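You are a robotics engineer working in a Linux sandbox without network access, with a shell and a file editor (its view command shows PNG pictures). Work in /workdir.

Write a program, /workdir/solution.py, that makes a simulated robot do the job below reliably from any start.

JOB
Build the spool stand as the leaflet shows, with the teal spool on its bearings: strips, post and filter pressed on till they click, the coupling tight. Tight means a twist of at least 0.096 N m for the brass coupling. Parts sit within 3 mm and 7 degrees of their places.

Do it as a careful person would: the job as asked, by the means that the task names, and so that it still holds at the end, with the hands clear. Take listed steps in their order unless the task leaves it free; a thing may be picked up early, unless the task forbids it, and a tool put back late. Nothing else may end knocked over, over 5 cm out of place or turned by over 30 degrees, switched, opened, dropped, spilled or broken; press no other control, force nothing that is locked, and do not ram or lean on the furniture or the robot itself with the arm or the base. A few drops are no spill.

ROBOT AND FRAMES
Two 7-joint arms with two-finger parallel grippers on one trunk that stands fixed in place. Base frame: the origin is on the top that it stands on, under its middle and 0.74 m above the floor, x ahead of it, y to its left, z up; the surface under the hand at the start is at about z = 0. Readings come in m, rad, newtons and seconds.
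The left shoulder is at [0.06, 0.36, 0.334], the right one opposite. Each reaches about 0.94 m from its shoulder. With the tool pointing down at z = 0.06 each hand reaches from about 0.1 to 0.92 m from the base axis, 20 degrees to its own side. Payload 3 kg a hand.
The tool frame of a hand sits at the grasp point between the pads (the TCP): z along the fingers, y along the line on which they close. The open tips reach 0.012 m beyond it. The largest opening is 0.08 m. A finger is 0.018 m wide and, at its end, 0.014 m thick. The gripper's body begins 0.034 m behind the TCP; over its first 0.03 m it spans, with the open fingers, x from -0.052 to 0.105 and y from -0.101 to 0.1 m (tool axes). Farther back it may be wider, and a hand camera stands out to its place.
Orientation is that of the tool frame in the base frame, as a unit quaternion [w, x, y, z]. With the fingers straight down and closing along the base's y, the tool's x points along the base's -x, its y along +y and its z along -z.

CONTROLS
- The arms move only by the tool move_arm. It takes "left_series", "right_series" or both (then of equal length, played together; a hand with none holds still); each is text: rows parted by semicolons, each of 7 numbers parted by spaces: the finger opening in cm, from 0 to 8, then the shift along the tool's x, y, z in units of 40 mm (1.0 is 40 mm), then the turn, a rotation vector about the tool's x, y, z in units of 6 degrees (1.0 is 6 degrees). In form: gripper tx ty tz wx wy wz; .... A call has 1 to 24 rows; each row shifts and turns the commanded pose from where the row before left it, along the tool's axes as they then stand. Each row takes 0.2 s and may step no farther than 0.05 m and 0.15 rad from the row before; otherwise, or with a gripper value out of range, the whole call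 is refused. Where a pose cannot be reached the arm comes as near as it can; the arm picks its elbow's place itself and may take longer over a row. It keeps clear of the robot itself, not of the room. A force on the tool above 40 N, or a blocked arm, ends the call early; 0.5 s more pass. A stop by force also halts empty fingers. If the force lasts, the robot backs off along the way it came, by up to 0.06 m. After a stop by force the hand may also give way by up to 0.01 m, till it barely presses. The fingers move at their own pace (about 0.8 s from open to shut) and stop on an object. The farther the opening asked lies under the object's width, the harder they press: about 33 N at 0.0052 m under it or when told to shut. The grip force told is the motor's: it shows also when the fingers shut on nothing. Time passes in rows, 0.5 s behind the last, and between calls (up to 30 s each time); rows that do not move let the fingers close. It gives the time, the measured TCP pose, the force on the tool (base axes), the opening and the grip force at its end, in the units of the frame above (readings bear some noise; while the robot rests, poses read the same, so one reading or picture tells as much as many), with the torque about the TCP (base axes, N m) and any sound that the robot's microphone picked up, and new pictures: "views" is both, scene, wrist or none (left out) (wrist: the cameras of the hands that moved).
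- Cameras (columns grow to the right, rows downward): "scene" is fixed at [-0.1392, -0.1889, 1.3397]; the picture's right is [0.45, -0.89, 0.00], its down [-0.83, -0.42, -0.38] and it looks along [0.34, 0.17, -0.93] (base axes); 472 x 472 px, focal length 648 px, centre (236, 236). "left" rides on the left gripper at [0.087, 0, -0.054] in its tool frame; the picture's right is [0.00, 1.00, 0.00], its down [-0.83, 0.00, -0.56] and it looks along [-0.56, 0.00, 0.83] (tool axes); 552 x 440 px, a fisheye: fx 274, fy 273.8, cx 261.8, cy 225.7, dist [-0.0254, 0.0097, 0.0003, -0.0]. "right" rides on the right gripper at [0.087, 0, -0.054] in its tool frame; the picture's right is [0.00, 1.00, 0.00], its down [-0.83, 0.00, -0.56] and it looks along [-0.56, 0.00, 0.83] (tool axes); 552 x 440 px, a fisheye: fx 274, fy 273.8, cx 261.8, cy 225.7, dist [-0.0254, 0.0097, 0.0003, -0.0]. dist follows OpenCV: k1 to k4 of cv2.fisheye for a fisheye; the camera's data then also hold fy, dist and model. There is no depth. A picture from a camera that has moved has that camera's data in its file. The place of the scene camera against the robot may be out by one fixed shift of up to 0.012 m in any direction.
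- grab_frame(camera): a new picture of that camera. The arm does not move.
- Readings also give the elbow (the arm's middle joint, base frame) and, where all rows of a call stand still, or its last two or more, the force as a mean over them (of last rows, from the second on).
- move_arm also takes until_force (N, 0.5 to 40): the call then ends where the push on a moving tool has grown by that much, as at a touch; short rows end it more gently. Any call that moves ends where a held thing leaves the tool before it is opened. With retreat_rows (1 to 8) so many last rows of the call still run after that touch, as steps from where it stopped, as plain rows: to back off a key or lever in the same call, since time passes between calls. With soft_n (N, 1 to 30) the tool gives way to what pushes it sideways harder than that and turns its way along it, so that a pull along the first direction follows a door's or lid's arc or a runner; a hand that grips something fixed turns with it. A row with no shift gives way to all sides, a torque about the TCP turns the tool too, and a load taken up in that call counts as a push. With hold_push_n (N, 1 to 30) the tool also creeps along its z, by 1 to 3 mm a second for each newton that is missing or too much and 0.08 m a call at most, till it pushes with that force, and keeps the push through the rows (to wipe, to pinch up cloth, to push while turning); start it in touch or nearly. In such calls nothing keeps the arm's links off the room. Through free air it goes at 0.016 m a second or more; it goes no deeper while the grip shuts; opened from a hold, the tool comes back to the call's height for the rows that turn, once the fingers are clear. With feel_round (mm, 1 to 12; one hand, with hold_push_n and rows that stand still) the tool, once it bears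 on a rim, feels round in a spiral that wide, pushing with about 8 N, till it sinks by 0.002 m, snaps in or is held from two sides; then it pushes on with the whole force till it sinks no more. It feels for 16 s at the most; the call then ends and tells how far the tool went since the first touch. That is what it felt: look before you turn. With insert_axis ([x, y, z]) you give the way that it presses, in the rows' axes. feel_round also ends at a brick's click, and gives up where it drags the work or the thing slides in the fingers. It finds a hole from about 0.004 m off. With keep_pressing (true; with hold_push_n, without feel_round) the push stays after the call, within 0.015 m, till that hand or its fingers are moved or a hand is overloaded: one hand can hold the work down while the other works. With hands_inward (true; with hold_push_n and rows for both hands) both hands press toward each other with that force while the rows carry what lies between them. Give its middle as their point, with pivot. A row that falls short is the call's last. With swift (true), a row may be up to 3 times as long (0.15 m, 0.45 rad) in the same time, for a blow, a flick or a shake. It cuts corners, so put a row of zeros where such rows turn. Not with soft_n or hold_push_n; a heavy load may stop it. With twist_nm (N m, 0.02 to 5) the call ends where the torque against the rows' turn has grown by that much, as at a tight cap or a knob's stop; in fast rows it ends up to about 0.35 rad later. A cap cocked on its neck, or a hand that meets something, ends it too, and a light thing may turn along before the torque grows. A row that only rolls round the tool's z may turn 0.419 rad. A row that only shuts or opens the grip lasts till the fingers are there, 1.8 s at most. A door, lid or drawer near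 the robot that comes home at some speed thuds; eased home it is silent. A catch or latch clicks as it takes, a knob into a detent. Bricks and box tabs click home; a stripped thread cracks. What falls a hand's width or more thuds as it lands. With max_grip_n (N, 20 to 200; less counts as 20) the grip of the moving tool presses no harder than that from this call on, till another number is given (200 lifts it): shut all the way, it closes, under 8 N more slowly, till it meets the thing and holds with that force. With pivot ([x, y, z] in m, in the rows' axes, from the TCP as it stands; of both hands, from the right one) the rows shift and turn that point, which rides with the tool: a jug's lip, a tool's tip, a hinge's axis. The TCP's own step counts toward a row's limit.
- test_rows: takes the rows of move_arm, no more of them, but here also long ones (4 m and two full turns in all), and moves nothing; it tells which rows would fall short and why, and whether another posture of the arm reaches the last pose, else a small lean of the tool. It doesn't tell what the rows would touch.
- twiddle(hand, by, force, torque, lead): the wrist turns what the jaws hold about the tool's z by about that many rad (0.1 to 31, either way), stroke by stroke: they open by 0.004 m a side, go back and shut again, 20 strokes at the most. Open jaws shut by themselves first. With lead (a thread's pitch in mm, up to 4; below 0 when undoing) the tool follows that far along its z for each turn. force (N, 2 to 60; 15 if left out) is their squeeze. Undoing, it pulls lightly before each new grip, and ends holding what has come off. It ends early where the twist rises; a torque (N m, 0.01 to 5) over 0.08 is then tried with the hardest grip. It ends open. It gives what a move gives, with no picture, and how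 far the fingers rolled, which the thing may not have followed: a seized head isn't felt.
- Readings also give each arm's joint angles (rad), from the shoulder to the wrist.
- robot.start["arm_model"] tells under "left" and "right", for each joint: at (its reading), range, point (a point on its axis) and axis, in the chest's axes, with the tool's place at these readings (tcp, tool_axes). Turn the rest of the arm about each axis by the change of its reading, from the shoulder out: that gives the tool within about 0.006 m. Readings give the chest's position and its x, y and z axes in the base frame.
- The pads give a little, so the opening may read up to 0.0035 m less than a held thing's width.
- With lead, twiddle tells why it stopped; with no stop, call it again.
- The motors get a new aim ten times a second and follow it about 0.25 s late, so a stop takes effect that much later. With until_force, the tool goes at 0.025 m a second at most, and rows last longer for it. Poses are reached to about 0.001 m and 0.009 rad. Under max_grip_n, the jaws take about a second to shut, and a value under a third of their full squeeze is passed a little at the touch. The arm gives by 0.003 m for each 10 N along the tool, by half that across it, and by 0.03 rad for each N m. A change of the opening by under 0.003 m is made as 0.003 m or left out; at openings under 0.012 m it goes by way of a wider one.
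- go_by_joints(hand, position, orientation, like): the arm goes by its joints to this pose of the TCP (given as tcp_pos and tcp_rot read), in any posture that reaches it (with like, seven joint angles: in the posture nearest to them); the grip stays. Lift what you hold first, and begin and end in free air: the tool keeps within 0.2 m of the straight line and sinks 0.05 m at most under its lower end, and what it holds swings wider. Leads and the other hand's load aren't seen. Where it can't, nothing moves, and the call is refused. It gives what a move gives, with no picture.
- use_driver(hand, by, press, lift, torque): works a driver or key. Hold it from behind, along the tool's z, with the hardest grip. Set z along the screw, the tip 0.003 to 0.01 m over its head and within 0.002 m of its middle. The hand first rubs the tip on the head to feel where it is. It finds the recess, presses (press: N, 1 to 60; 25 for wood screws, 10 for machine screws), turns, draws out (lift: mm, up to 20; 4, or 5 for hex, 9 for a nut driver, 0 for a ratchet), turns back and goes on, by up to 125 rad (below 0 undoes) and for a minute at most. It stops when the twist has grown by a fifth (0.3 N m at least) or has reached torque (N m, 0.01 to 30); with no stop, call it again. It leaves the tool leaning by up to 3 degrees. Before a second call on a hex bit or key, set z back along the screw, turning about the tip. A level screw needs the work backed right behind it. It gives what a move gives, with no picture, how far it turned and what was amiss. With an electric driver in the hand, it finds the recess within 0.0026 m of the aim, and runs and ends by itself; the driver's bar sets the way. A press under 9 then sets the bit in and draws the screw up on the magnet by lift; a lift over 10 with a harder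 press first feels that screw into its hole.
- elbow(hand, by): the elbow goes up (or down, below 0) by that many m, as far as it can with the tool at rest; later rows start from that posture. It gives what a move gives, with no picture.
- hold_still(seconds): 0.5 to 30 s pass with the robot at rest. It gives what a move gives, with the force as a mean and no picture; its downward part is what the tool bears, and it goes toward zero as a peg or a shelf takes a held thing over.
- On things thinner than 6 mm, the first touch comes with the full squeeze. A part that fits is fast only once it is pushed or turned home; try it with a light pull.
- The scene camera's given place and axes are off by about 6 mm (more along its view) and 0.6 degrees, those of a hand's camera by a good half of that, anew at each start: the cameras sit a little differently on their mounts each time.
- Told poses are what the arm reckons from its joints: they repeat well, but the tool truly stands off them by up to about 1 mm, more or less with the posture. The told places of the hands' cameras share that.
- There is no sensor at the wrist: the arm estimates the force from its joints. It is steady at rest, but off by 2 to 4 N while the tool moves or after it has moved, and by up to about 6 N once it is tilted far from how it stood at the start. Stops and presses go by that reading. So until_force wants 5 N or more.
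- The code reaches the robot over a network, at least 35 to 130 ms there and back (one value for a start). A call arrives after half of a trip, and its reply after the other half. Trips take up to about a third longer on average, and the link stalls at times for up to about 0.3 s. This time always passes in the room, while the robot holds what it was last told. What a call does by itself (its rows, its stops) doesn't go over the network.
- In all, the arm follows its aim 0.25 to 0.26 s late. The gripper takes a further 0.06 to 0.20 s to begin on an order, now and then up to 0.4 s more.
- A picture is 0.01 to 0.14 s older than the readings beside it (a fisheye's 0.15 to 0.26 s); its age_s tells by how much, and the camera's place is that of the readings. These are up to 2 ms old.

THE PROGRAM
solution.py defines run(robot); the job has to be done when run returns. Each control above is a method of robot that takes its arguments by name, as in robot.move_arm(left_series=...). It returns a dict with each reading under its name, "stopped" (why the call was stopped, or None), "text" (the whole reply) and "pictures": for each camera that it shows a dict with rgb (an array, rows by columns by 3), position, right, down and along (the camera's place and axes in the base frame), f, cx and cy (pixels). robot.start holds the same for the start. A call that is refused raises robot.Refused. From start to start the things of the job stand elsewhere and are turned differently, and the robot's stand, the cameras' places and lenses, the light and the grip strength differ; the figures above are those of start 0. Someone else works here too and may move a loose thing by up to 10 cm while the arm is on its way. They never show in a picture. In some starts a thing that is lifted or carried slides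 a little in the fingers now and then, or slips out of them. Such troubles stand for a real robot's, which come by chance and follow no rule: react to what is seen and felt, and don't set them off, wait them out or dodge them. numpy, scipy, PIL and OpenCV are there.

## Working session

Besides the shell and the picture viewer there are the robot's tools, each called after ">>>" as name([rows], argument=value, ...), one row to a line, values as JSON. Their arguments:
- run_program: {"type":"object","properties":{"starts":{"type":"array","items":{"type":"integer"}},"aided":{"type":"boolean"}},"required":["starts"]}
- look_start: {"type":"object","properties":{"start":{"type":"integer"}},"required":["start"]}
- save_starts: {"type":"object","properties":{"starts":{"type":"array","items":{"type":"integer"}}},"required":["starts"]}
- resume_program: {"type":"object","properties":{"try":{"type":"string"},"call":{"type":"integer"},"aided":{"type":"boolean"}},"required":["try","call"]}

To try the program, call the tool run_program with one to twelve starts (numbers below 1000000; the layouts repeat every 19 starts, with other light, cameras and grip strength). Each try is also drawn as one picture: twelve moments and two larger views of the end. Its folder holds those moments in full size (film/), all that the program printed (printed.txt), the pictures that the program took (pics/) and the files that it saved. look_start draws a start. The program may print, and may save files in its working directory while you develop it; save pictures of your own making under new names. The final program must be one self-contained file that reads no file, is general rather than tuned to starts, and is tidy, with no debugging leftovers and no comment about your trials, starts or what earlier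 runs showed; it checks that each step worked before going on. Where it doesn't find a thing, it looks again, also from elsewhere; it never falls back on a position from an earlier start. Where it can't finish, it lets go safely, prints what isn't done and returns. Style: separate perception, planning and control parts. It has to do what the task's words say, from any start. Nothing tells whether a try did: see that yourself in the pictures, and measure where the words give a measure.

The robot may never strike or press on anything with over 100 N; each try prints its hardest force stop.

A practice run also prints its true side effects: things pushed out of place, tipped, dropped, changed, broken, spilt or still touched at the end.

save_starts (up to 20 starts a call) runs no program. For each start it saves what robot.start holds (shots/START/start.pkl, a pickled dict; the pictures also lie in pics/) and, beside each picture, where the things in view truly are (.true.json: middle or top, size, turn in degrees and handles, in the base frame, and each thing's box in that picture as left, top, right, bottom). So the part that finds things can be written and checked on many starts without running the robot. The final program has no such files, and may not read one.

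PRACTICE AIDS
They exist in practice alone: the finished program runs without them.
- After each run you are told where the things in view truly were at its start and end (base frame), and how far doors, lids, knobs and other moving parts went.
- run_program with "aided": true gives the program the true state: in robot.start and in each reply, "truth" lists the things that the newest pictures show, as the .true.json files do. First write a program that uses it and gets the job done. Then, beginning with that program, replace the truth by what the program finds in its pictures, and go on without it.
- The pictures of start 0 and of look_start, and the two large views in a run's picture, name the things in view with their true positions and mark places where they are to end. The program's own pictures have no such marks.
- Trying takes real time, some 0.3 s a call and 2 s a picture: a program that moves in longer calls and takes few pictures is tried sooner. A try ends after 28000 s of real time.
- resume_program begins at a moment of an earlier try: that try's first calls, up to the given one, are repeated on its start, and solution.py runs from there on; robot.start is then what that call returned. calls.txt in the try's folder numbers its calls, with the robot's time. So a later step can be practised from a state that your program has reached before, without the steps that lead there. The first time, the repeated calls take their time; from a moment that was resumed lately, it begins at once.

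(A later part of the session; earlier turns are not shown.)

```bash
cd /workdir; cat dev/src/60_arm.py dev/src/65_crew.py
```

```text
# ======================================================================================
# Control: moving one arm
# ======================================================================================

class Link:
    """The line to the robot; keeps its latest readings and counts the clicks that it has heard."""

    def __init__(self, robot):
        self.robot = robot
        self.readings = dict(robot.start)
        self.clicks = 0

    def call(self, name, **arguments):
        try:
            reply = getattr(self.robot, name)(**arguments)
        except self.robot.Refused as refusal:
            raise Trouble(f"{name} was refused: {refusal}") from None
        self.readings.update(reply)
        self.clicks += bool(re.search(r"heard:.*(snap|click)", reply.get("text", "")))
        return reply


class Arm:
    """One arm: its readings, its grip and its straight and joint moves."""

    def __init__(self, link, side):
        self.link, self.side = link, side
        self.kinematics = Kinematics(side, link.readings)
        self.aim = self.pose            # the commanded pose, as far as it can be told
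        self.grip = self.opening        # the opening last commanded
        self.way_out = []               # the poses by which the hand gets out of close quarters

    def reading(self, name):
        return np.array(self.link.readings[f"{self.side}_{name}"])

    @property
    def pose(self):
        return pose_of(Rotation.from_quat(np.roll(self.reading("tcp_rot"), -1)).as_matrix(), self.reading("tcp_pos"))

    @property
    def joints(self):
        return self.reading("joint angles")

    @property
    def opening(self):
        return float(self.reading("gripper_width"))

    def check_grip(self):
        if self.grip == 0 and self.opening < 3 * MM:
            raise Trouble(f"the {self.side} hand is shut and empty")

    def play(self, poses, grips=None, **options):
        """Sends the poses as rows; gives the last reply."""
        rows, before = [], self.aim
        for pose, grip in zip(poses, grips or [self.grip] * len(poses)):
            step = inverse(before) @ pose
            numbers = [np.clip(grip * 100, 0, 8), *step[:3, 3] / 0.04, *rotvec(step) / (6 * DEG)]
            rows.append(" ".join(f"{n:.5f}" for n in numbers))
            before, self.grip = pose, grip
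        for first in range(0, len(rows), 24):
            reply = self.link.call("move_arm", **{f"{self.side}_series": "; ".join(rows[first:first + 24])}, **options)
            if reply["stopped"]:
                break
        distance, angle = apart(self.pose, before)
        gave_way = reply["stopped"] or distance > 12 * MM or angle > 4 * DEG
        self.aim = blend(before, self.pose, 1 if gave_way else 0.4)
        self.check_grip()
        return reply

    def line(self, *goals, step=0.025, **options):
        """Moves straight through the goals, by this step for each row."""
        poses = [p for a, b in zip((self.aim, *goals), goals) for p in between(a, b, step, min(0.12, step * 12))]
        return self.play(poses, **options)

    def reach(self, *goals, **options):
        """A straight move that has to arrive."""
        reply = self.line(*goals, **options)
        distance, angle = apart(self.pose, goals[-1])
        if reply["stopped"] or distance > 5 * MM or angle > 3 * DEG:
            raise Trouble(f"the {self.side} arm ended {distance / MM:.0f} mm short: {reply['stopped']}")

    def creep(self, goal, run):
        """Comes to the goal along the run (a shift in the base frame) in short moves, each of which sharpens the aim."""
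        for share in np.linspace(1, 0, 5):
            self.reach(shift(*-share * np.asarray(run)) @ goal, step=0.006)

    def advance(self, vector, step=0.002, **options):
        """Shifts the hand by a vector in the base frame."""
        return self.line(shift(*vector) @ self.aim, step=step, **options)

    def set_grip(self, opening, force=200):
        """Opens or shuts the fingers and waits for them."""
        return self.play([self.aim] * 2, [opening] * 2, max_grip_n=force)

    def leave(self):
        """Gets out of close quarters, slowly at first."""
        way, self.way_out = self.way_out, []
        if way:
            self.line(between(self.aim, way[0], 0.02, 1)[0], step=0.005)
            self.line(*way)

    def twiddle(self, angle, torque, pitch):
        """Turns what is between the fingers along its thread and opens them; tells whether it met the torque."""
        reply = self.link.call("twiddle", hand=self.side, by=angle, force=20, torque=torque, lead=pitch / MM)
        self.aim, self.grip = self.pose, self.opening
        return bool(reply["stopped"])

    def swing(self, path):
        """Goes by the joints through these postures, in short legs; a leg that is refused is done in rows."""
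        before = self.joints
        for posture in path:
            legs = int(np.ceil(np.abs((posture - before) / [0.7, 0.6, 0.9, 0.7, 1.2, 1.0, 1.8]).max()))
            for start, joints in itertools.pairwise(np.linspace(before, posture, legs + 1)):
                goal = self.kinematics.tool(joints)
                quaternion = np.roll(Rotation.from_matrix(goal[:3, :3]).as_quat(), 1)
                try:
                    reply = self.link.call("go_by_joints", hand=self.side, position=goal[:3, 3].tolist(),
                                           orientation=quaternion.tolist(), like=joints.tolist())
                except Trouble:
                    self.reach(*self.kinematics.frames(np.linspace(start, joints, 7)[1:])[:, 7])
                    continue
                self.aim = self.pose if reply["stopped"] else goal
                self.check_grip()
                if reply["stopped"]:
                    raise Trouble(f"the {self.side} arm was stopped on its way: {reply['stopped']}")
            before = posture


# ======================================================================================
# Control: both arms in the cell
# ======================================================================================

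CRUISING = 0.19         # the height at which the hands cross the table

# Spreads of a part between the pads: just gripped, measured, and after it has slid.
GRIPPED = (2, 0.4, 2, 1.5, 4, 1.5)
HELD = (0.5, 0.2, 0.5, 1, 1.5, 1)
SLIPPED = (6, 0.4, 6, 2, 15, 2)


class Crew:
    """Both arms and their cameras, with what is known of the cell."""

    def __init__(self, robot):
        self.link = Link(robot)
        self.arms = {side: Arm(self.link, side) for side in SIDES}
        self.kinematics = {side: arm.kinematics for side, arm in self.arms.items()}
        self.homes = {side: arm.joints for side, arm in self.arms.items()}
        self.rng = np.random.default_rng(0)
        self.waiting_postures = {side: waiting_postures(self.kinematics[side], self.rng) for side in SIDES}
        self.troubles = 0       # how often the task at hand has failed
        self.forget()

    def forget(self):
        self.lenses = {side: Guess(LENS, (5, 0.6)) for side in SIDES}
        self.cell = Cell({side: arm.pose for side, arm in self.arms.items()})

    def whim(self):
        """A random cost that grows with the troubles, so that a task that has failed is tried in other ways."""
        return self.rng.uniform(0, 0.5 * self.troubles)

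    def tools(self, trusted=None):
        """Where the hands are told to be; a fit leaves the trusted one there and takes all else from it."""
        return {side: Guess(arm.pose, (0, 0) if side == trusted else (1.2, 0.15) if trusted else (0.4, 0.08))
                for side, arm in self.arms.items()}

    def look(self, *sides, trusted=None):
        """New views from these hands, taken once the arms have come to rest."""
        self.link.call("hold_still", seconds=0.5)
        tools, openings = self.tools(trusted), {side: arm.opening for side, arm in self.arms.items()}
        return [View(self.link.call("grab_frame", camera=side)["pictures"][side], side, self.lenses[side], tools, openings)
                for side in sides]

    def clearance(self, side, opening=None):
        """The clearance of an arm as if the other were not there."""
        part = self.cell.held_by(side)
        load = part.shape.boxes.moved(part.place.pose) if part else Boxes()
        return Clearance(self.kinematics[side], opening or self.arms[side].opening, self.cell.obstacles(), load)

    def clearance_now(self, side, later=()):
        """The clearance of an arm with the other where it stands, and in its later postures."""
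        other = OTHER[side]
        return self.clearance(side).beside(self.clearance(other), [self.arms[other].joints, *later])

    def rise(self, side):
        """Lifts a hand that is low straight up, as far as that is free."""
        arm = self.arms[side]
        if arm.pose[2, 3] < CRUISING - 0.03:
            posture = plan_run(self.clearance_now(side), arm.joints, (0, 0, CRUISING - arm.pose[2, 3]))
            lift = arm.kinematics.tool(posture)[2, 3] - arm.pose[2, 3]
            if lift > 0.01:
                arm.line(shift(z=lift) @ arm.aim, step=0.035)

    def make_way(self, side, postures, wanted=0.05):
        """Takes this arm away from where the other one is going to be in these postures; tells whether it is away."""
        arm = self.arms[side]
        later = self.clearance(side).beside(self.clearance(OTHER[side]), postures)
        if later.from_other_arm(arm.joints)[0] > wanted:
            return True
        self.rise(side)
        now, options = self.clearance_now(side), self.waiting_postures[side]
        options = options[np.argsort(arm.kinematics.strain(options) + np.linalg.norm(options - arm.joints, axis=1))]
        clear = (posture for posture in options if later.from_other_arm(posture)[0] > wanted and now.of(posture).min() > 0.03)
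        for posture in itertools.islice(clear, 5):
            path = plan_path(now, arm.joints, posture, self.rng, 200)
            if path:
                arm.swing(path)
                return True
        return False

    def travel(self, side, posture, then=(), make_way=True, run_in=None):
        """Brings an arm to a posture, with room to go on through the postures that follow.

        The last stretch is straight: it comes from that shift away, or else from above.
        """
        arm, other = self.arms[side], OTHER[side]
        goal = arm.kinematics.tool(posture)
        run_in = (0, 0, max(CRUISING - goal[2, 3], 0)) if run_in is None else run_in
        if make_way:
            before = plan_run(self.clearance(side), posture, run_in)
            ends = [before, posture, *then[::-2]]
            if not self.make_way(other, ends + list(np.linspace(arm.joints, before, 8)[:-1])):
                self.make_way(side, [self.arms[other].joints], 0.065)
                self.make_way(other, ends, 0.025)
        self.rise(side)
        clearance = self.clearance_now(side)
        path = plan_path(clearance, arm.joints, plan_run(clearance, posture, run_in), self.rng)
        if not path:
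            raise NoWay(f"the {side} arm finds no free way")
        arm.swing(path)
        if apart(arm.aim, goal)[0] > 1 * MM:
            arm.reach(goal, step=0.03)

    def go_and_look(self, side, target, distances, slants, penalty, beside=None):
        """Takes a camera to where it has the target in sight; tells whether there is such a place.

        beside: postures that the other arm, which then stays where it is, is going to take.
        """
        clearance = self.clearance(side) if beside is None else self.clearance_now(side, beside)
        for posture in itertools.islice(plan_looks(clearance, viewpoints(target, distances, slants), penalty, self.arms[side].joints), 0, 15, 3):
            with contextlib.suppress(NoWay):
                self.travel(side, posture, make_way=beside is None)
                return True
        return False

    def sight(self, sides, parts, trusted):
        """Takes pictures and corrects the places of the parts by them; those that lie or are held have to be there."""
        views = self.look(*sides, trusted=trusted)
        loose = {part: SLIPPED if part.carrier else NUDGED for part in parts if not isinstance(part.carrier, Part)}
        edges = track(views, parts, self.cell.parts, loose)
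        for part in loose:
            part.doubt(*HELD if part.carrier else LYING)
            if agreement(edges, part) < 0.4:
                raise Trouble(f"the {part.name} is not where it should be")
        return views
```

```bash
cd /workdir; cat dev/src/68_survey.py dev/src/70_skills.py
```

```text
# ======================================================================================
# Control: looking round
# ======================================================================================

def survey(crew):
    """Pictures of the whole table from above, two with each hand; after a trouble, from other places."""
    def overhead(side, y):
        x, z, tilt = (0.4, 0.32, 30 * DEG) + crew.rng.uniform(-1, 1, 3) * (0.04, 0.025, 6 * DEG) * min(crew.troubles, 1)
        crew.arms[side].reach(shift(x, y, z) @ DOWN @ turn(y=tilt), step=0.04)
        return crew.look(side)[0]

    left, right = max(0.33, crew.arms["left"].pose[1, 3]), crew.arms["right"].pose[1, 3]
    views = [overhead("right", right - 0.03), overhead("left", max(left - 0.22, right + 0.27)), overhead("left", left)]
    return views + [overhead("right", min(right + 0.18, left - 0.3))]


def look_from_round(crew, side, target, distances, rounds):
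    """Views of the target by one hand, one for each round's slants, from directions that differ."""
    views = []
    for slants in rounds:
        def penalty(tool):
            return 8 * tool[2, 3] + sum(3 * max(0, 1.6 - apart(tool, view.tools[side].pose)[1]) for view in views)

        if crew.go_and_look(side, target, distances, slants, penalty):
            views += crew.look(side)
    return views


def calibrate(crew, views):
    """Finds how each camera sits on its hand, by looking at the base from several sides; gives all views."""
    cell = crew.cell
    for side in SIDES:
        views = views + look_from_round(crew, side, cell.base.middle(), (0.15, 0.2, 0.27), ((5, 20), (35, 45), (25, 40)))
    fit(views, [cell.base], cell.parts, (20, 14, 8, 4))
    if agreement(fit(views, cell.lying("base", "frame", "strip"), cell.parts), cell.base) < 0.7:
        raise Trouble("the pictures of the base do not agree")
    for lens in crew.lenses.values():
        lens.prior, lens.spread = lens.pose, lens.spread * 1e-4
    return views


def take_stock(crew):
    """Finds the room's walls and the parts of the kit."""
    first = crew.look(*SIDES)
    views = survey(crew)
    furnish(crew.cell, views, first)
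    for name in ("frame", "strip"):
        find_loose(crew.cell, KINDS[name], views)
    views = calibrate(crew, views)
    for name in ("post", "bearing", "filter", "coupling"):
        find_loose(crew.cell, KINDS[name], views)
    if crew.cell.missing():
        review(crew)


def start_over(crew):
    for side in SIDES:
        crew.travel(side, crew.homes[side])
    crew.forget()


def look_at(crew, target):
    """Two views of a place on the table, a hand's width apart, by an empty hand if one gets there."""
    for side in sorted(SIDES, key=lambda side: (bool(crew.cell.held_by(side)), -target[1] * crew.kinematics[side].shoulder[1])):
        if crew.go_and_look(side, target, (0.22, 0.27, 0.33), (5, 20, 35), lambda tool: 4 * tool[2, 3] + crew.whim()):
            arm, views = crew.arms[side], crew.look(side)
            runs = [plan_run(crew.clearance_now(side), arm.joints, apply(spin, (0.07, 0, 0.02))) for spin in spins(6)]
            arm.line(max(map(arm.kinematics.tool, runs), key=lambda tool: round(apart(tool, arm.aim)[0], 2) - apart(tool, shift(*target))[0] / 9))
            return views + crew.look(side)
    return []


def review(crew):
    """Looks again at the base and wherever something went amiss, and goes on over the table while a part is missing."""
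    cell = crew.cell
    grid = [np.array([x, y, 0]) for x in (0.4, 0.17, 0.62) for y in np.arange(cell.left_edge - 0.14, -0.5, -0.22)]
    places, seen = [cell.base.middle()] + cell.hints, []
    last_hint = places[-1]
    while places or grid and cell.missing():
        place = places.pop() if places else grid.pop(np.argmin([np.linalg.norm(spot - last_hint) for spot in grid]))
        if all(np.linalg.norm((place - other)[:2]) > 0.07 for other in seen):
            seen.append(place)
            revise(cell, look_at(crew, place))
    cell.hints = []


# ======================================================================================
# Control: picking up, handing over and moving things on the table
# ======================================================================================

def grip(arm, part, grasp):
    """Shuts the fingers on the part and checks its width."""
    arm.set_grip(0)
    if not grasp.width - 5 * MM < arm.opening < max(grasp.width + 2 * MM, grasp.opening - 6 * MM):
        raise Trouble(f"the {arm.side} hand shut to {arm.opening / MM:.1f} mm on the {part.name}")


def come_down(crew, part, pick):
    """Brings the open fingers round the part, led by the hand's camera; gives the arm."""
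    arm, grasp = crew.arms[pick.side], pick.grasp
    part.hand_to(None, part.pose() @ pick.symmetry, *LYING)
    crew.cell.hints = [part.middle()]
    arm.set_grip(grasp.opening)
    crew.travel(pick.side, pick.line.first, pick.line.postures)
    for height in (PICK_HEIGHT, 0.025):
        arm.way_out = [shift(z=PICK_HEIGHT) @ part.pose() @ grasp.pose]
        arm.reach(shift(z=height) @ part.pose() @ grasp.pose)
        crew.sight([pick.side], [part], pick.side)
        goal = part.pose() @ grasp.pose
        if pick.line.clearance.of_hand(np.array([shift(z=0.025) @ goal, goal])).min() < -2.5 * MM:
            raise Trouble(f"the {part.name} has come too near to something else")
    arm.reach(shift(z=0.025) @ goal, goal, step=0.005, until_force=10)
    return arm


def pick_up(crew, part, pick):
    arm = come_down(crew, part, pick)
    grip(arm, part, pick.grasp)
    part.grasp, part.origin = pick.grasp, (pick, part.pose())
    part.hand_to(pick.side, inverse(pick.grasp.pose), *GRIPPED)
    arm.leave()
    crew.sight([pick.side], [part], pick.side)


def lay(crew, part, pose):
    """Lays a part that is held as it was picked up on the table at that pose."""
    arm, goal = crew.arms[part.carrier], pose @ part.grasp.pose
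    line = plan_put_down(crew.cell, crew.kinematics, arm.side, part, part.grasp, pose)
    if not line:
        raise Trouble(f"there is no room to put the {part.name} down")
    crew.travel(arm.side, line.first, line.postures)
    arm.way_out = [shift(z=PICK_HEIGHT) @ goal]
    arm.reach(shift(z=0.02) @ goal)
    arm.line(goal, step=0.004, until_force=6)
    arm.set_grip(part.grasp.opening)
    part.hand_to(None, pose, *LYING)
    crew.cell.hints = [part.middle()]
    arm.leave()
    crew.sight([arm.side], [part], arm.side)


def slide(crew, part, pick, goal):
    """Moves a part over the table: gripped, or else under the pressure of the finger tips."""
    arm, grasp = come_down(crew, part, pick), pick.grasp
    if grasp.width:
        grip(arm, part, grasp)
    pressure = shift(z=0 if grasp.width else -2.5 * MM)
    goal = shift(z=part.pose()[2, 3] - goal[2, 3]) @ goal @ pick.symmetry
    arm.line(pressure @ arm.aim, pressure @ goal @ grasp.pose, step=0.006)
    part.hand_to(None, inverse(pressure) @ arm.aim @ inverse(grasp.pose), *LYING)
    arm.set_grip(grasp.opening)
    arm.way_out = [shift(z=PICK_HEIGHT) @ arm.aim]
    arm.leave()
    crew.sight([pick.side], [part], pick.side)


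def move_aside(crew, part, pick, pose):
    if pick.grasp in HANDLING[part.name].slides:
        slide(crew, part, pick, pose)
    else:
        pick_up(crew, part, pick)
        lay(crew, part, pose @ pick.symmetry)


def place_base(crew):
    """If both arms cannot work well at the base where it lies, slides it to where they can."""
    cell = crew.cell
    plan = not cell.fitted and plan_drag(cell, crew.kinematics)
    if plan:
        pick, goal, in_the_way = plan
        for part in in_the_way:
            shifting = plan_shifting(cell, crew.kinematics, part, lambda pose: 0, swept(BASE, cell.base.pose(), goal))
            if not shifting:
                raise Trouble(f"the {part.name} is in the base's way")
            move_aside(crew, part, *shifting[1:])
        slide(crew, cell.base, pick, goal)


def hand_over(crew, part, grasp):
    """Passes a part to the other hand, which takes it with that grasp."""
    giver, taker = crew.arms[part.carrier], crew.arms[OTHER[part.carrier]]
    clearances = {giver.side: crew.clearance(giver.side), taker.side: crew.clearance(taker.side, grasp.opening)}
    plan = plan_handover(clearances, giver.side, inverse(part.place.pose), grasp, crew.rng)
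    if not plan:
        raise Trouble("there is no room for a hand-over")
    pose, giving, taking = plan
    taker.set_grip(grasp.opening)
    crew.travel(giver.side, giving, run_in=(0, 0, 0))
    crew.travel(taker.side, taking, make_way=False, run_in=-0.08 * (pose @ grasp.pose)[:3, 2])
    taker.way_out = [taker.aim]
    for distance in (HANDOVER_RUN, 0.028):
        taker.reach(part.pose(crew.tools()) @ grasp.pose @ shift(z=-distance))
        views = crew.sight(SIDES, [part.doubt(*GRIPPED)], taker.side)
        if not room_between(part.grasp, grasp, inverse(part.place.pose), slack=1.5 * MM):
            raise Trouble(f"the {part.name} has slid too far for the other hand")
    goal = part.pose(views[0].tools) @ grasp.pose
    taker.reach(goal @ shift(z=-0.028), goal, step=0.005, until_force=10)
    grip(taker, part, grasp)
    opening, part.grasp = part.grasp.opening + 4 * MM, grasp
    part.hand_to(taker.side, inverse(grasp.pose), *GRIPPED)
    giver.way_out, taker.way_out = [giver.aim @ shift(z=-HANDOVER_RUN)], []
    giver.set_grip(opening)
    giver.leave()
    crew.sight(SIDES, [part], taker.side)


def put_back(crew, part):
    pick, pose = part.origin
    if part.carrier != pick.side:
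        hand_over(crew, part, pick.grasp)
    lay(crew, part, pose)


def take(crew, seat):
    """Picks up a part for the seat; if none lies well for that, brings one to a better place."""
    cell, kinematics, parts = crew.cell, crew.kinematics, crew.cell.lying(seat.name)
    fittings = [fitting for side in SIDES for fitting in plan_fittings(cell, kinematics, seat, side, HANDLING[seat.name].holds)]
    if not parts or not fittings:
        raise Trouble(f"there is no way to the {seat.name}'s place" if parts else f"no {seat.name} is to be found")
    plans = [(cost + crew.whim(), pick, part) for part in parts for cost, pick, _ in plan_transfers(cell, kinematics, part, fittings)]
    cost, pick, part = min(plans, key=lambda plan: plan[0], default=(np.inf, None, None))
    for other in parts if cost > AWKWARD else ():
        def cost_at(pose):
            return min([plan[0] for plan in plan_transfers(cell, kinematics, other, fittings, pose)], default=np.inf)

        shifting = plan_shifting(cell, kinematics, other, cost_at)
        if shifting and shifting[0] + 1 < cost:
            return move_aside(crew, other, *shifting[1:])
    if not pick:
        raise Trouble(f"no hand can get at the {seat.name}")
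    pick_up(crew, part, pick)


def fetch(crew, seat):
    """Gets a part for the seat into a hand that can fit it; gives the part and the fitting."""
    cell, handling = crew.cell, HANDLING[seat.name]
    for _ in range(8):
        part = cell.carried()
        if not part:
            take(crew, seat)
            continue
        tool = inverse(part.place.pose)
        if part.grasp in handling.holds and np.all(np.less(apart(tool, part.grasp.pose), (5 * MM, 15 * DEG))):
            for fitting in plan_fittings(cell, crew.kinematics, seat, part.carrier, [part.grasp], part):
                return part, fitting
        rooms = {hold: room_between(part.grasp, hold, tool) for hold in handling.holds if part.grasp in handling.picks}
        fittings = plan_fittings(cell, crew.kinematics, seat, OTHER[part.carrier], [hold for hold in rooms if rooms[hold]])
        if fittings:
            hand_over(crew, part, min(fittings, key=lambda way: way.cost + tightness(rooms[way.hold]) + crew.whim()).hold)
        else:
            put_back(crew, part)
    raise Trouble(f"no hand gets a good hold on the {seat.name}")
```

```bash
cd /workdir; cat dev/src/75_fitting.py dev/src/80_task.py
```

```text
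# ======================================================================================
# Control: fitting the parts
# ======================================================================================

THREAD_PITCH = 1.25 * MM
THREAD_LENGTH = 4.6 * MM        # how far above its seat the coupling rests before it is turned
SEATING_TORQUE, TIGHTENING_TORQUE = 0.12, 0.16      # N m; the job asks for 0.096 at least
FREE_FRAME = (1, 0.5, 0.7, 0.5, 2, 0.7)             # the spread of a frame in its slot
PRESSED_WIDTH = 27.8 * MM       # a frame with its strip pressed home is thinner than this


class Job:
    """The fitting of one part by one hand, with the other watching or helping. Offsets from the seat are in mm."""

    def __init__(self, crew, part, seat, fitting):
        self.crew, self.cell, self.part, self.seat, self.fitting = crew, crew.cell, part, seat, fitting
        self.arm, self.helper = crew.arms[fitting.side], crew.arms[OTHER[fitting.side]]
        self.cameras, self.grasp = [fitting.side], fitting.hold.pose
        self.clicks = crew.link.clicks

    @property
    def clicked(self):
        return self.crew.link.clicks > self.clicks

    def tool(self, x=0.0, y=0.0, z=0.0):
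        """The tool's pose with the part at that offset."""
        return self.seat.at(np.array([x, y, z]) * MM) @ self.fitting.spin @ self.grasp

    def left_to_go(self):
        """How far the part still is from its seat, along the way in, in mm."""
        return (self.arm.pose - self.tool())[:3, 3] @ self.seat.carrier.pose()[:3, 2] / MM

    def bring(self):
        """Takes the hand to the start of its way to the seat."""
        line = self.fitting.line
        self.crew.travel(self.arm.side, line.first, line.postures)
        self.sight()

    def sight(self):
        """Corrects the places of the base, the frames and the held part; gives the views."""
        frames = [part for part in self.cell.rails() if part.name == "frame"]
        held = [self.part] * (self.part.carrier in SIDES)
        views = self.crew.sight(self.cameras, [self.cell.base, *frames, *held], self.arm.side)
        self.grasp = inverse(self.part.place.pose) if held else self.grasp
        return views

    def watch(self):
        """Takes the other hand, if there is room, to where it sees the seat from another side."""
        target, tool = apply(self.seat.at(), self.part.shape.middle), self.tool()
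        own = unit((tool @ LENS)[:3, 3] - target)
        blinds = sum((part.boxes() for part in self.cell.standing()), (PALM + WRIST).moved(tool))
        corners = apply(self.seat.at(), self.part.shape.points[::max(1, len(self.part.shape.points) // 12)])

        def penalty(view):
            eye = (view @ LENS)[:3, 3]
            return 3 * abs(unit(eye - target) @ own) + 12 * np.linalg.norm(eye - target) + 5 * blinds.hide(eye, corners).mean()

        later = self.fitting.line.postures[::-3]
        if self.crew.go_and_look(self.helper.side, target, (0.15, 0.19, 0.23, 0.28), (45, 55, 65), penalty, later):
            self.cameras = SIDES

    def bring_helper(self):
        """Takes the other hand, open, to the start of its way to the frame that it is to pinch."""
        line, (_, pinch) = self.fitting.helping, self.fitting.pinch
        start = self.helper.kinematics.tool(line.first)
        self.helper.set_grip(pinch.opening)
        self.crew.travel(self.helper.side, line.first, make_way=False, run_in=-0.06 * start[:3, 2])
        self.helper.way_out, self.cameras = [start], SIDES

    def pinch(self, frame_pose, views):
        """The other hand takes the frame at that pose gently; the views tell how the hands stand to each other."""
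        _, pinch = self.fitting.pinch
        goal = self.helper.pose @ inverse(views[0].tools[self.helper.side].pose) @ frame_pose @ pinch.pose
        self.helper.way_out = [goal @ shift(z=-PINCH_RUN)]
        self.helper.reach(goal @ shift(z=-0.03))
        self.helper.reach(goal, step=0.004, until_force=8)
        self.helper.set_grip(0, 20)

    def set_on(self, clear, short):
        """Lowers the part from a height at which it is clear; it has to come that near to its seat before it meets anything."""
        for _ in range(4):
            self.arm.way_out = [self.tool(*self.seat.way[0] / MM)]
            self.arm.reach(self.tool(z=clear + 10), step=0.012)
            self.sight()
            self.arm.creep(self.tool(z=clear), (0, 0, -0.008))
            self.arm.line(self.tool(z=-4), step=0.002, until_force=6)
            if self.left_to_go() < short:
                return self.settle()
        raise Trouble(f"the {self.part.name} does not go into its place")

    def settle(self):
        """From now on the part counts as sitting on its seat, and the hand leaves it upwards."""
        self.cell.seat(self.part, self.seat, UPRIGHT if self.part.name == "strip" else self.fitting.spin)
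        self.arm.way_out = [shift(z=0.055) @ self.arm.aim]

    def grip_again(self):
        """Takes hold of a part that is on its seat already."""
        self.arm.way_out = [self.tool(*self.seat.way[0] / MM)]
        self.arm.reach(self.tool(z=25))
        self.arm.reach(self.tool(), step=0.004, until_force=8)
        grip(self.arm, self.part, self.fitting.hold)

    def release(self):
        self.arm.set_grip(self.fitting.hold.opening)
        self.arm.leave()

    def verify(self, distance=2.5, angle=5):
        """Looks whether the part sits within so many mm and degrees of its seat."""
        views, seated = [view.steadied() for view in self.sight()], self.part.place
        self.part.place = Guess(seated.prior, (2, 3))
        edges = fit(views, [self.part], self.cell.parts)
        off, self.part.place = self.part.place.offset(), seated
        if in_sight(edges, self.part) and (agreement(edges, self.part) < 0.35 or np.linalg.norm(off[:3]) > distance * MM
                                           or np.linalg.norm(off[3:]) > angle * DEG):
            raise Trouble(f"the {self.part.name} does not sit right")


def fit_loosely(job):
    """A frame goes into its slot, and the spool onto its bearings, by its own weight."""
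    job.watch()
    job.set_on(15, 3)
    job.release()
    job.verify()


def fit_bearing(job):
    """Slides a bearing onto its pin. Had it met the pin's end, it would push the base along."""
    arm = job.arm
    job.watch()
    for _ in range(4):
        arm.reach(job.tool(0, 30, 19), step=0.012)
        job.sight()
        outward, arm.way_out = job.seat.carrier.pose()[:3, 2], [job.tool(0, 0, 22), job.tool(0, 50, 22)]
        arm.reach(job.tool(z=22), step=0.01)
        job.sight()
        pin = job.seat.at()[:3, 3]
        arm.creep(job.tool(z=15.8), -0.006 * outward)
        arm.advance(-0.0065 * outward, step=0.001)
        job.sight()
        if (pin - job.seat.at()[:3, 3]) @ outward < 2.5 * MM:
            arm.advance(-(job.left_to_go() + 1) * MM * outward)
            job.settle()
            job.release()
            return job.verify()
        arm.advance(0.012 * outward)
    raise Trouble("the bearing does not go onto its pin")


def fit_strip(job):
    """One hand holds the strip slanted before the pins, the other presses its far end on; then the first presses its own."""
    arm, helper, frame = job.arm, job.helper, job.seat.carrier
    upright = seat_of(job.cell, ("frame", job.seat.step[1]))
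    arm.reach(job.tool(0, 20, 14), step=0.012)
    job.sight()
    arm.way_out = [job.tool(0, 0, 14), job.tool(0, 55, 14)]
    arm.reach(job.tool(z=12), step=0.012)
    job.bring_helper()
    for _ in range(3):
        for _ in range(3):
            for rail in job.cell.of_kind("frame"):
                rail.doubt(*FREE_FRAME)
            views = job.sight()
        pressed = upright.at() @ righted(inverse(upright.pose) @ frame.place.pose)
        held = pressed @ shift(z=(RIB_TOP + 6.5) * MM) @ job.fitting.spin @ job.grasp
        arm.creep(held, -0.004 * pressed[:3, 2])
        job.pinch(pressed @ shift(z=0.004), views)
        if helper.opening < PRESSED_WIDTH + 1 * MM:
            break
        helper.set_grip(PINCH_OPENING)
        arm.advance(0.008 * pressed[:3, 2])
        helper.reach(*helper.way_out)
    else:
        raise Trouble("the strip does not go onto its pin")
    job.settle()
    arm.set_grip(0.013)
    arm.reach(shift(z=0.012) @ arm.aim, step=0.004)
    press_near_end(job, upright)


def righted(leaning):
    """Where a frame that leans so against its seat will be once it is pressed upright."""
    tip = apply(leaning, (0, 0, PIN_TOP * MM))
    return shift(tip[0], tip[1] + 0.016 * (rotvec(leaning)[0] - 0.3 * DEG))


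def press_near_end(job, upright):
    """While the other hand pinches one end of a strip, levels its other end with the frame and presses that on."""
    arm, helper = job.arm, job.helper

    def over(height, out):
        return upright.at() @ over_strip(job.fitting.hold, height, out)

    for _ in range(3):
        job.sight()
        arm.reach(over(27, 15))
        arm.line(over(12, 15), step=0.002, until_force=6)
        arm.reach(over(22, 15), step=0.005)
        arm.set_grip(PINCH_OPENING)
        arm.reach(over(22, 17))
        arm.reach(over(-3, 17), step=0.004, until_force=8)
        arm.set_grip(0)
        if arm.opening < PRESSED_WIDTH:
            break
        arm.set_grip(PINCH_OPENING)
        arm.reach(over(27, 17), step=0.005)
        arm.set_grip(0.013)
    else:
        raise Trouble("the strip does not go onto its second pin")
    helper.set_grip(0)
    if not job.clicked:
        raise Trouble("the strip has not clicked")
    for hand in (helper, arm):
        hand.set_grip(0.036)
    arm.way_out = [over(45, 17)]
    for hand in (helper, arm):
        hand.leave()
    job.verify()


def fit_by_pressing(job):
    """The post goes into its socket, and the filter onto the coupling, with a click."""
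    job.watch()
    if job.part.carrier in SIDES:
        job.set_on(12, 4.5)
    else:
        job.grip_again()
    for force in (30, 38):
        if not job.clicked:
            job.arm.line(job.tool(z=-14), step=0.002, until_force=force)
    if not job.clicked:
        raise Trouble(f"the {job.part.name} has not clicked")
    job.release()
    job.verify()


def fit_coupling(job):
    """Screws the coupling onto the post's stud, flat by flat, while the other hand keeps the stand from turning."""
    arm, helper, (frame, _) = job.arm, job.helper, job.fitting.pinch
    job.bring_helper()
    job.pinch(frame.pose() @ shift(z=-1.5 * MM), job.sight())
    if job.part.carrier in SIDES:
        job.set_on(11, 6.5)
    else:
        job.grip_again()
    arm.set_grip(job.fitting.hold.opening)
    job.grasp = job.fitting.hold.pose
    for stroke in range(36):
        arm.reach(job.tool(z=max(THREAD_LENGTH - stroke * STROKE / (2 * np.pi) * THREAD_PITCH, 0) / MM))
        if arm.twiddle(STROKE, SEATING_TORQUE, THREAD_PITCH):
            break
    else:
        raise Trouble("the coupling does not come tight")
    arm.twiddle(0.3, TIGHTENING_TORQUE, THREAD_PITCH)
    arm.way_out = [shift(z=0.045) @ arm.aim]
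    arm.leave()
    helper.set_grip(0.036)
    helper.leave()
    job.verify(1.8, 180)


FITTERS = {"frame": fit_loosely, "bearing": fit_bearing, "strip": fit_strip, "post": fit_by_pressing,
           "coupling": fit_coupling, "filter": fit_by_pressing, "spool": fit_loosely}


# ======================================================================================
# Control: the job as a whole
# ======================================================================================

PATIENCE = 6            # how many troubles one step may have


def do_step(crew, step):
    cell = crew.cell
    seat = seat_of(cell, step)
    if step in cell.fitted:
        part, holds = cell.fitted[step], HANDLING[seat.name].holds
        fitting = cheapest(way for side in SIDES for way in plan_fittings(cell, crew.kinematics, seat, side, holds))
        if not fitting:
            raise Trouble(f"there is no way to the {seat.name}")
        crew.arms[fitting.side].set_grip(fitting.hold.opening)
    else:
        part, fitting = fetch(crew, seat)
    job = Job(crew, part, seat, fitting)
    job.bring()
    FITTERS[seat.name](job)
    cell.done.add(step)


def back_off(crew):
    """Forgets what has slipped out of a hand, opens the hands that carry nothing, and gets both out of close quarters."""
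    for arm in crew.arms.values():
        part = crew.cell.held_by(arm.side)
        if part and arm.opening < part.grasp.width / 2:
            crew.cell.lose(part, arm.pose[:3, 3])
        if arm.grip == 0 and not crew.cell.held_by(arm.side):
            arm.set_grip(arm.opening + 8 * MM)
    for arm in crew.arms.values():
        arm.leave()


def recover(crew):
    back_off(crew)
    review(crew)


def persist(crew, task, recovery=recover):
    """Does a task; after a trouble, recovers and starts it anew."""
    for troubles in range(PATIENCE):
        crew.troubles = troubles
        try:
            if troubles:
                recovery(crew)
            return task(crew)
        except Trouble as trouble:
            print(f"Trouble: {trouble}.")
    raise Trouble("there have been too many troubles")


def do_next_step(crew):
    do_step(crew, next(step for step in STEPS if step not in crew.cell.done))


def run(robot):
    crew = Crew(robot)
    try:
        persist(crew, take_stock, start_over)
        persist(crew, place_base)
        while len(crew.cell.done) < len(STEPS):
            persist(crew, do_next_step)
    except Trouble as trouble:
        print(f"Giving up: {trouble}. Not done:", ", ".join(step[0] for step in STEPS if step not in crew.cell.done))
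    for side in SIDES:
        crew.rise(side)
```

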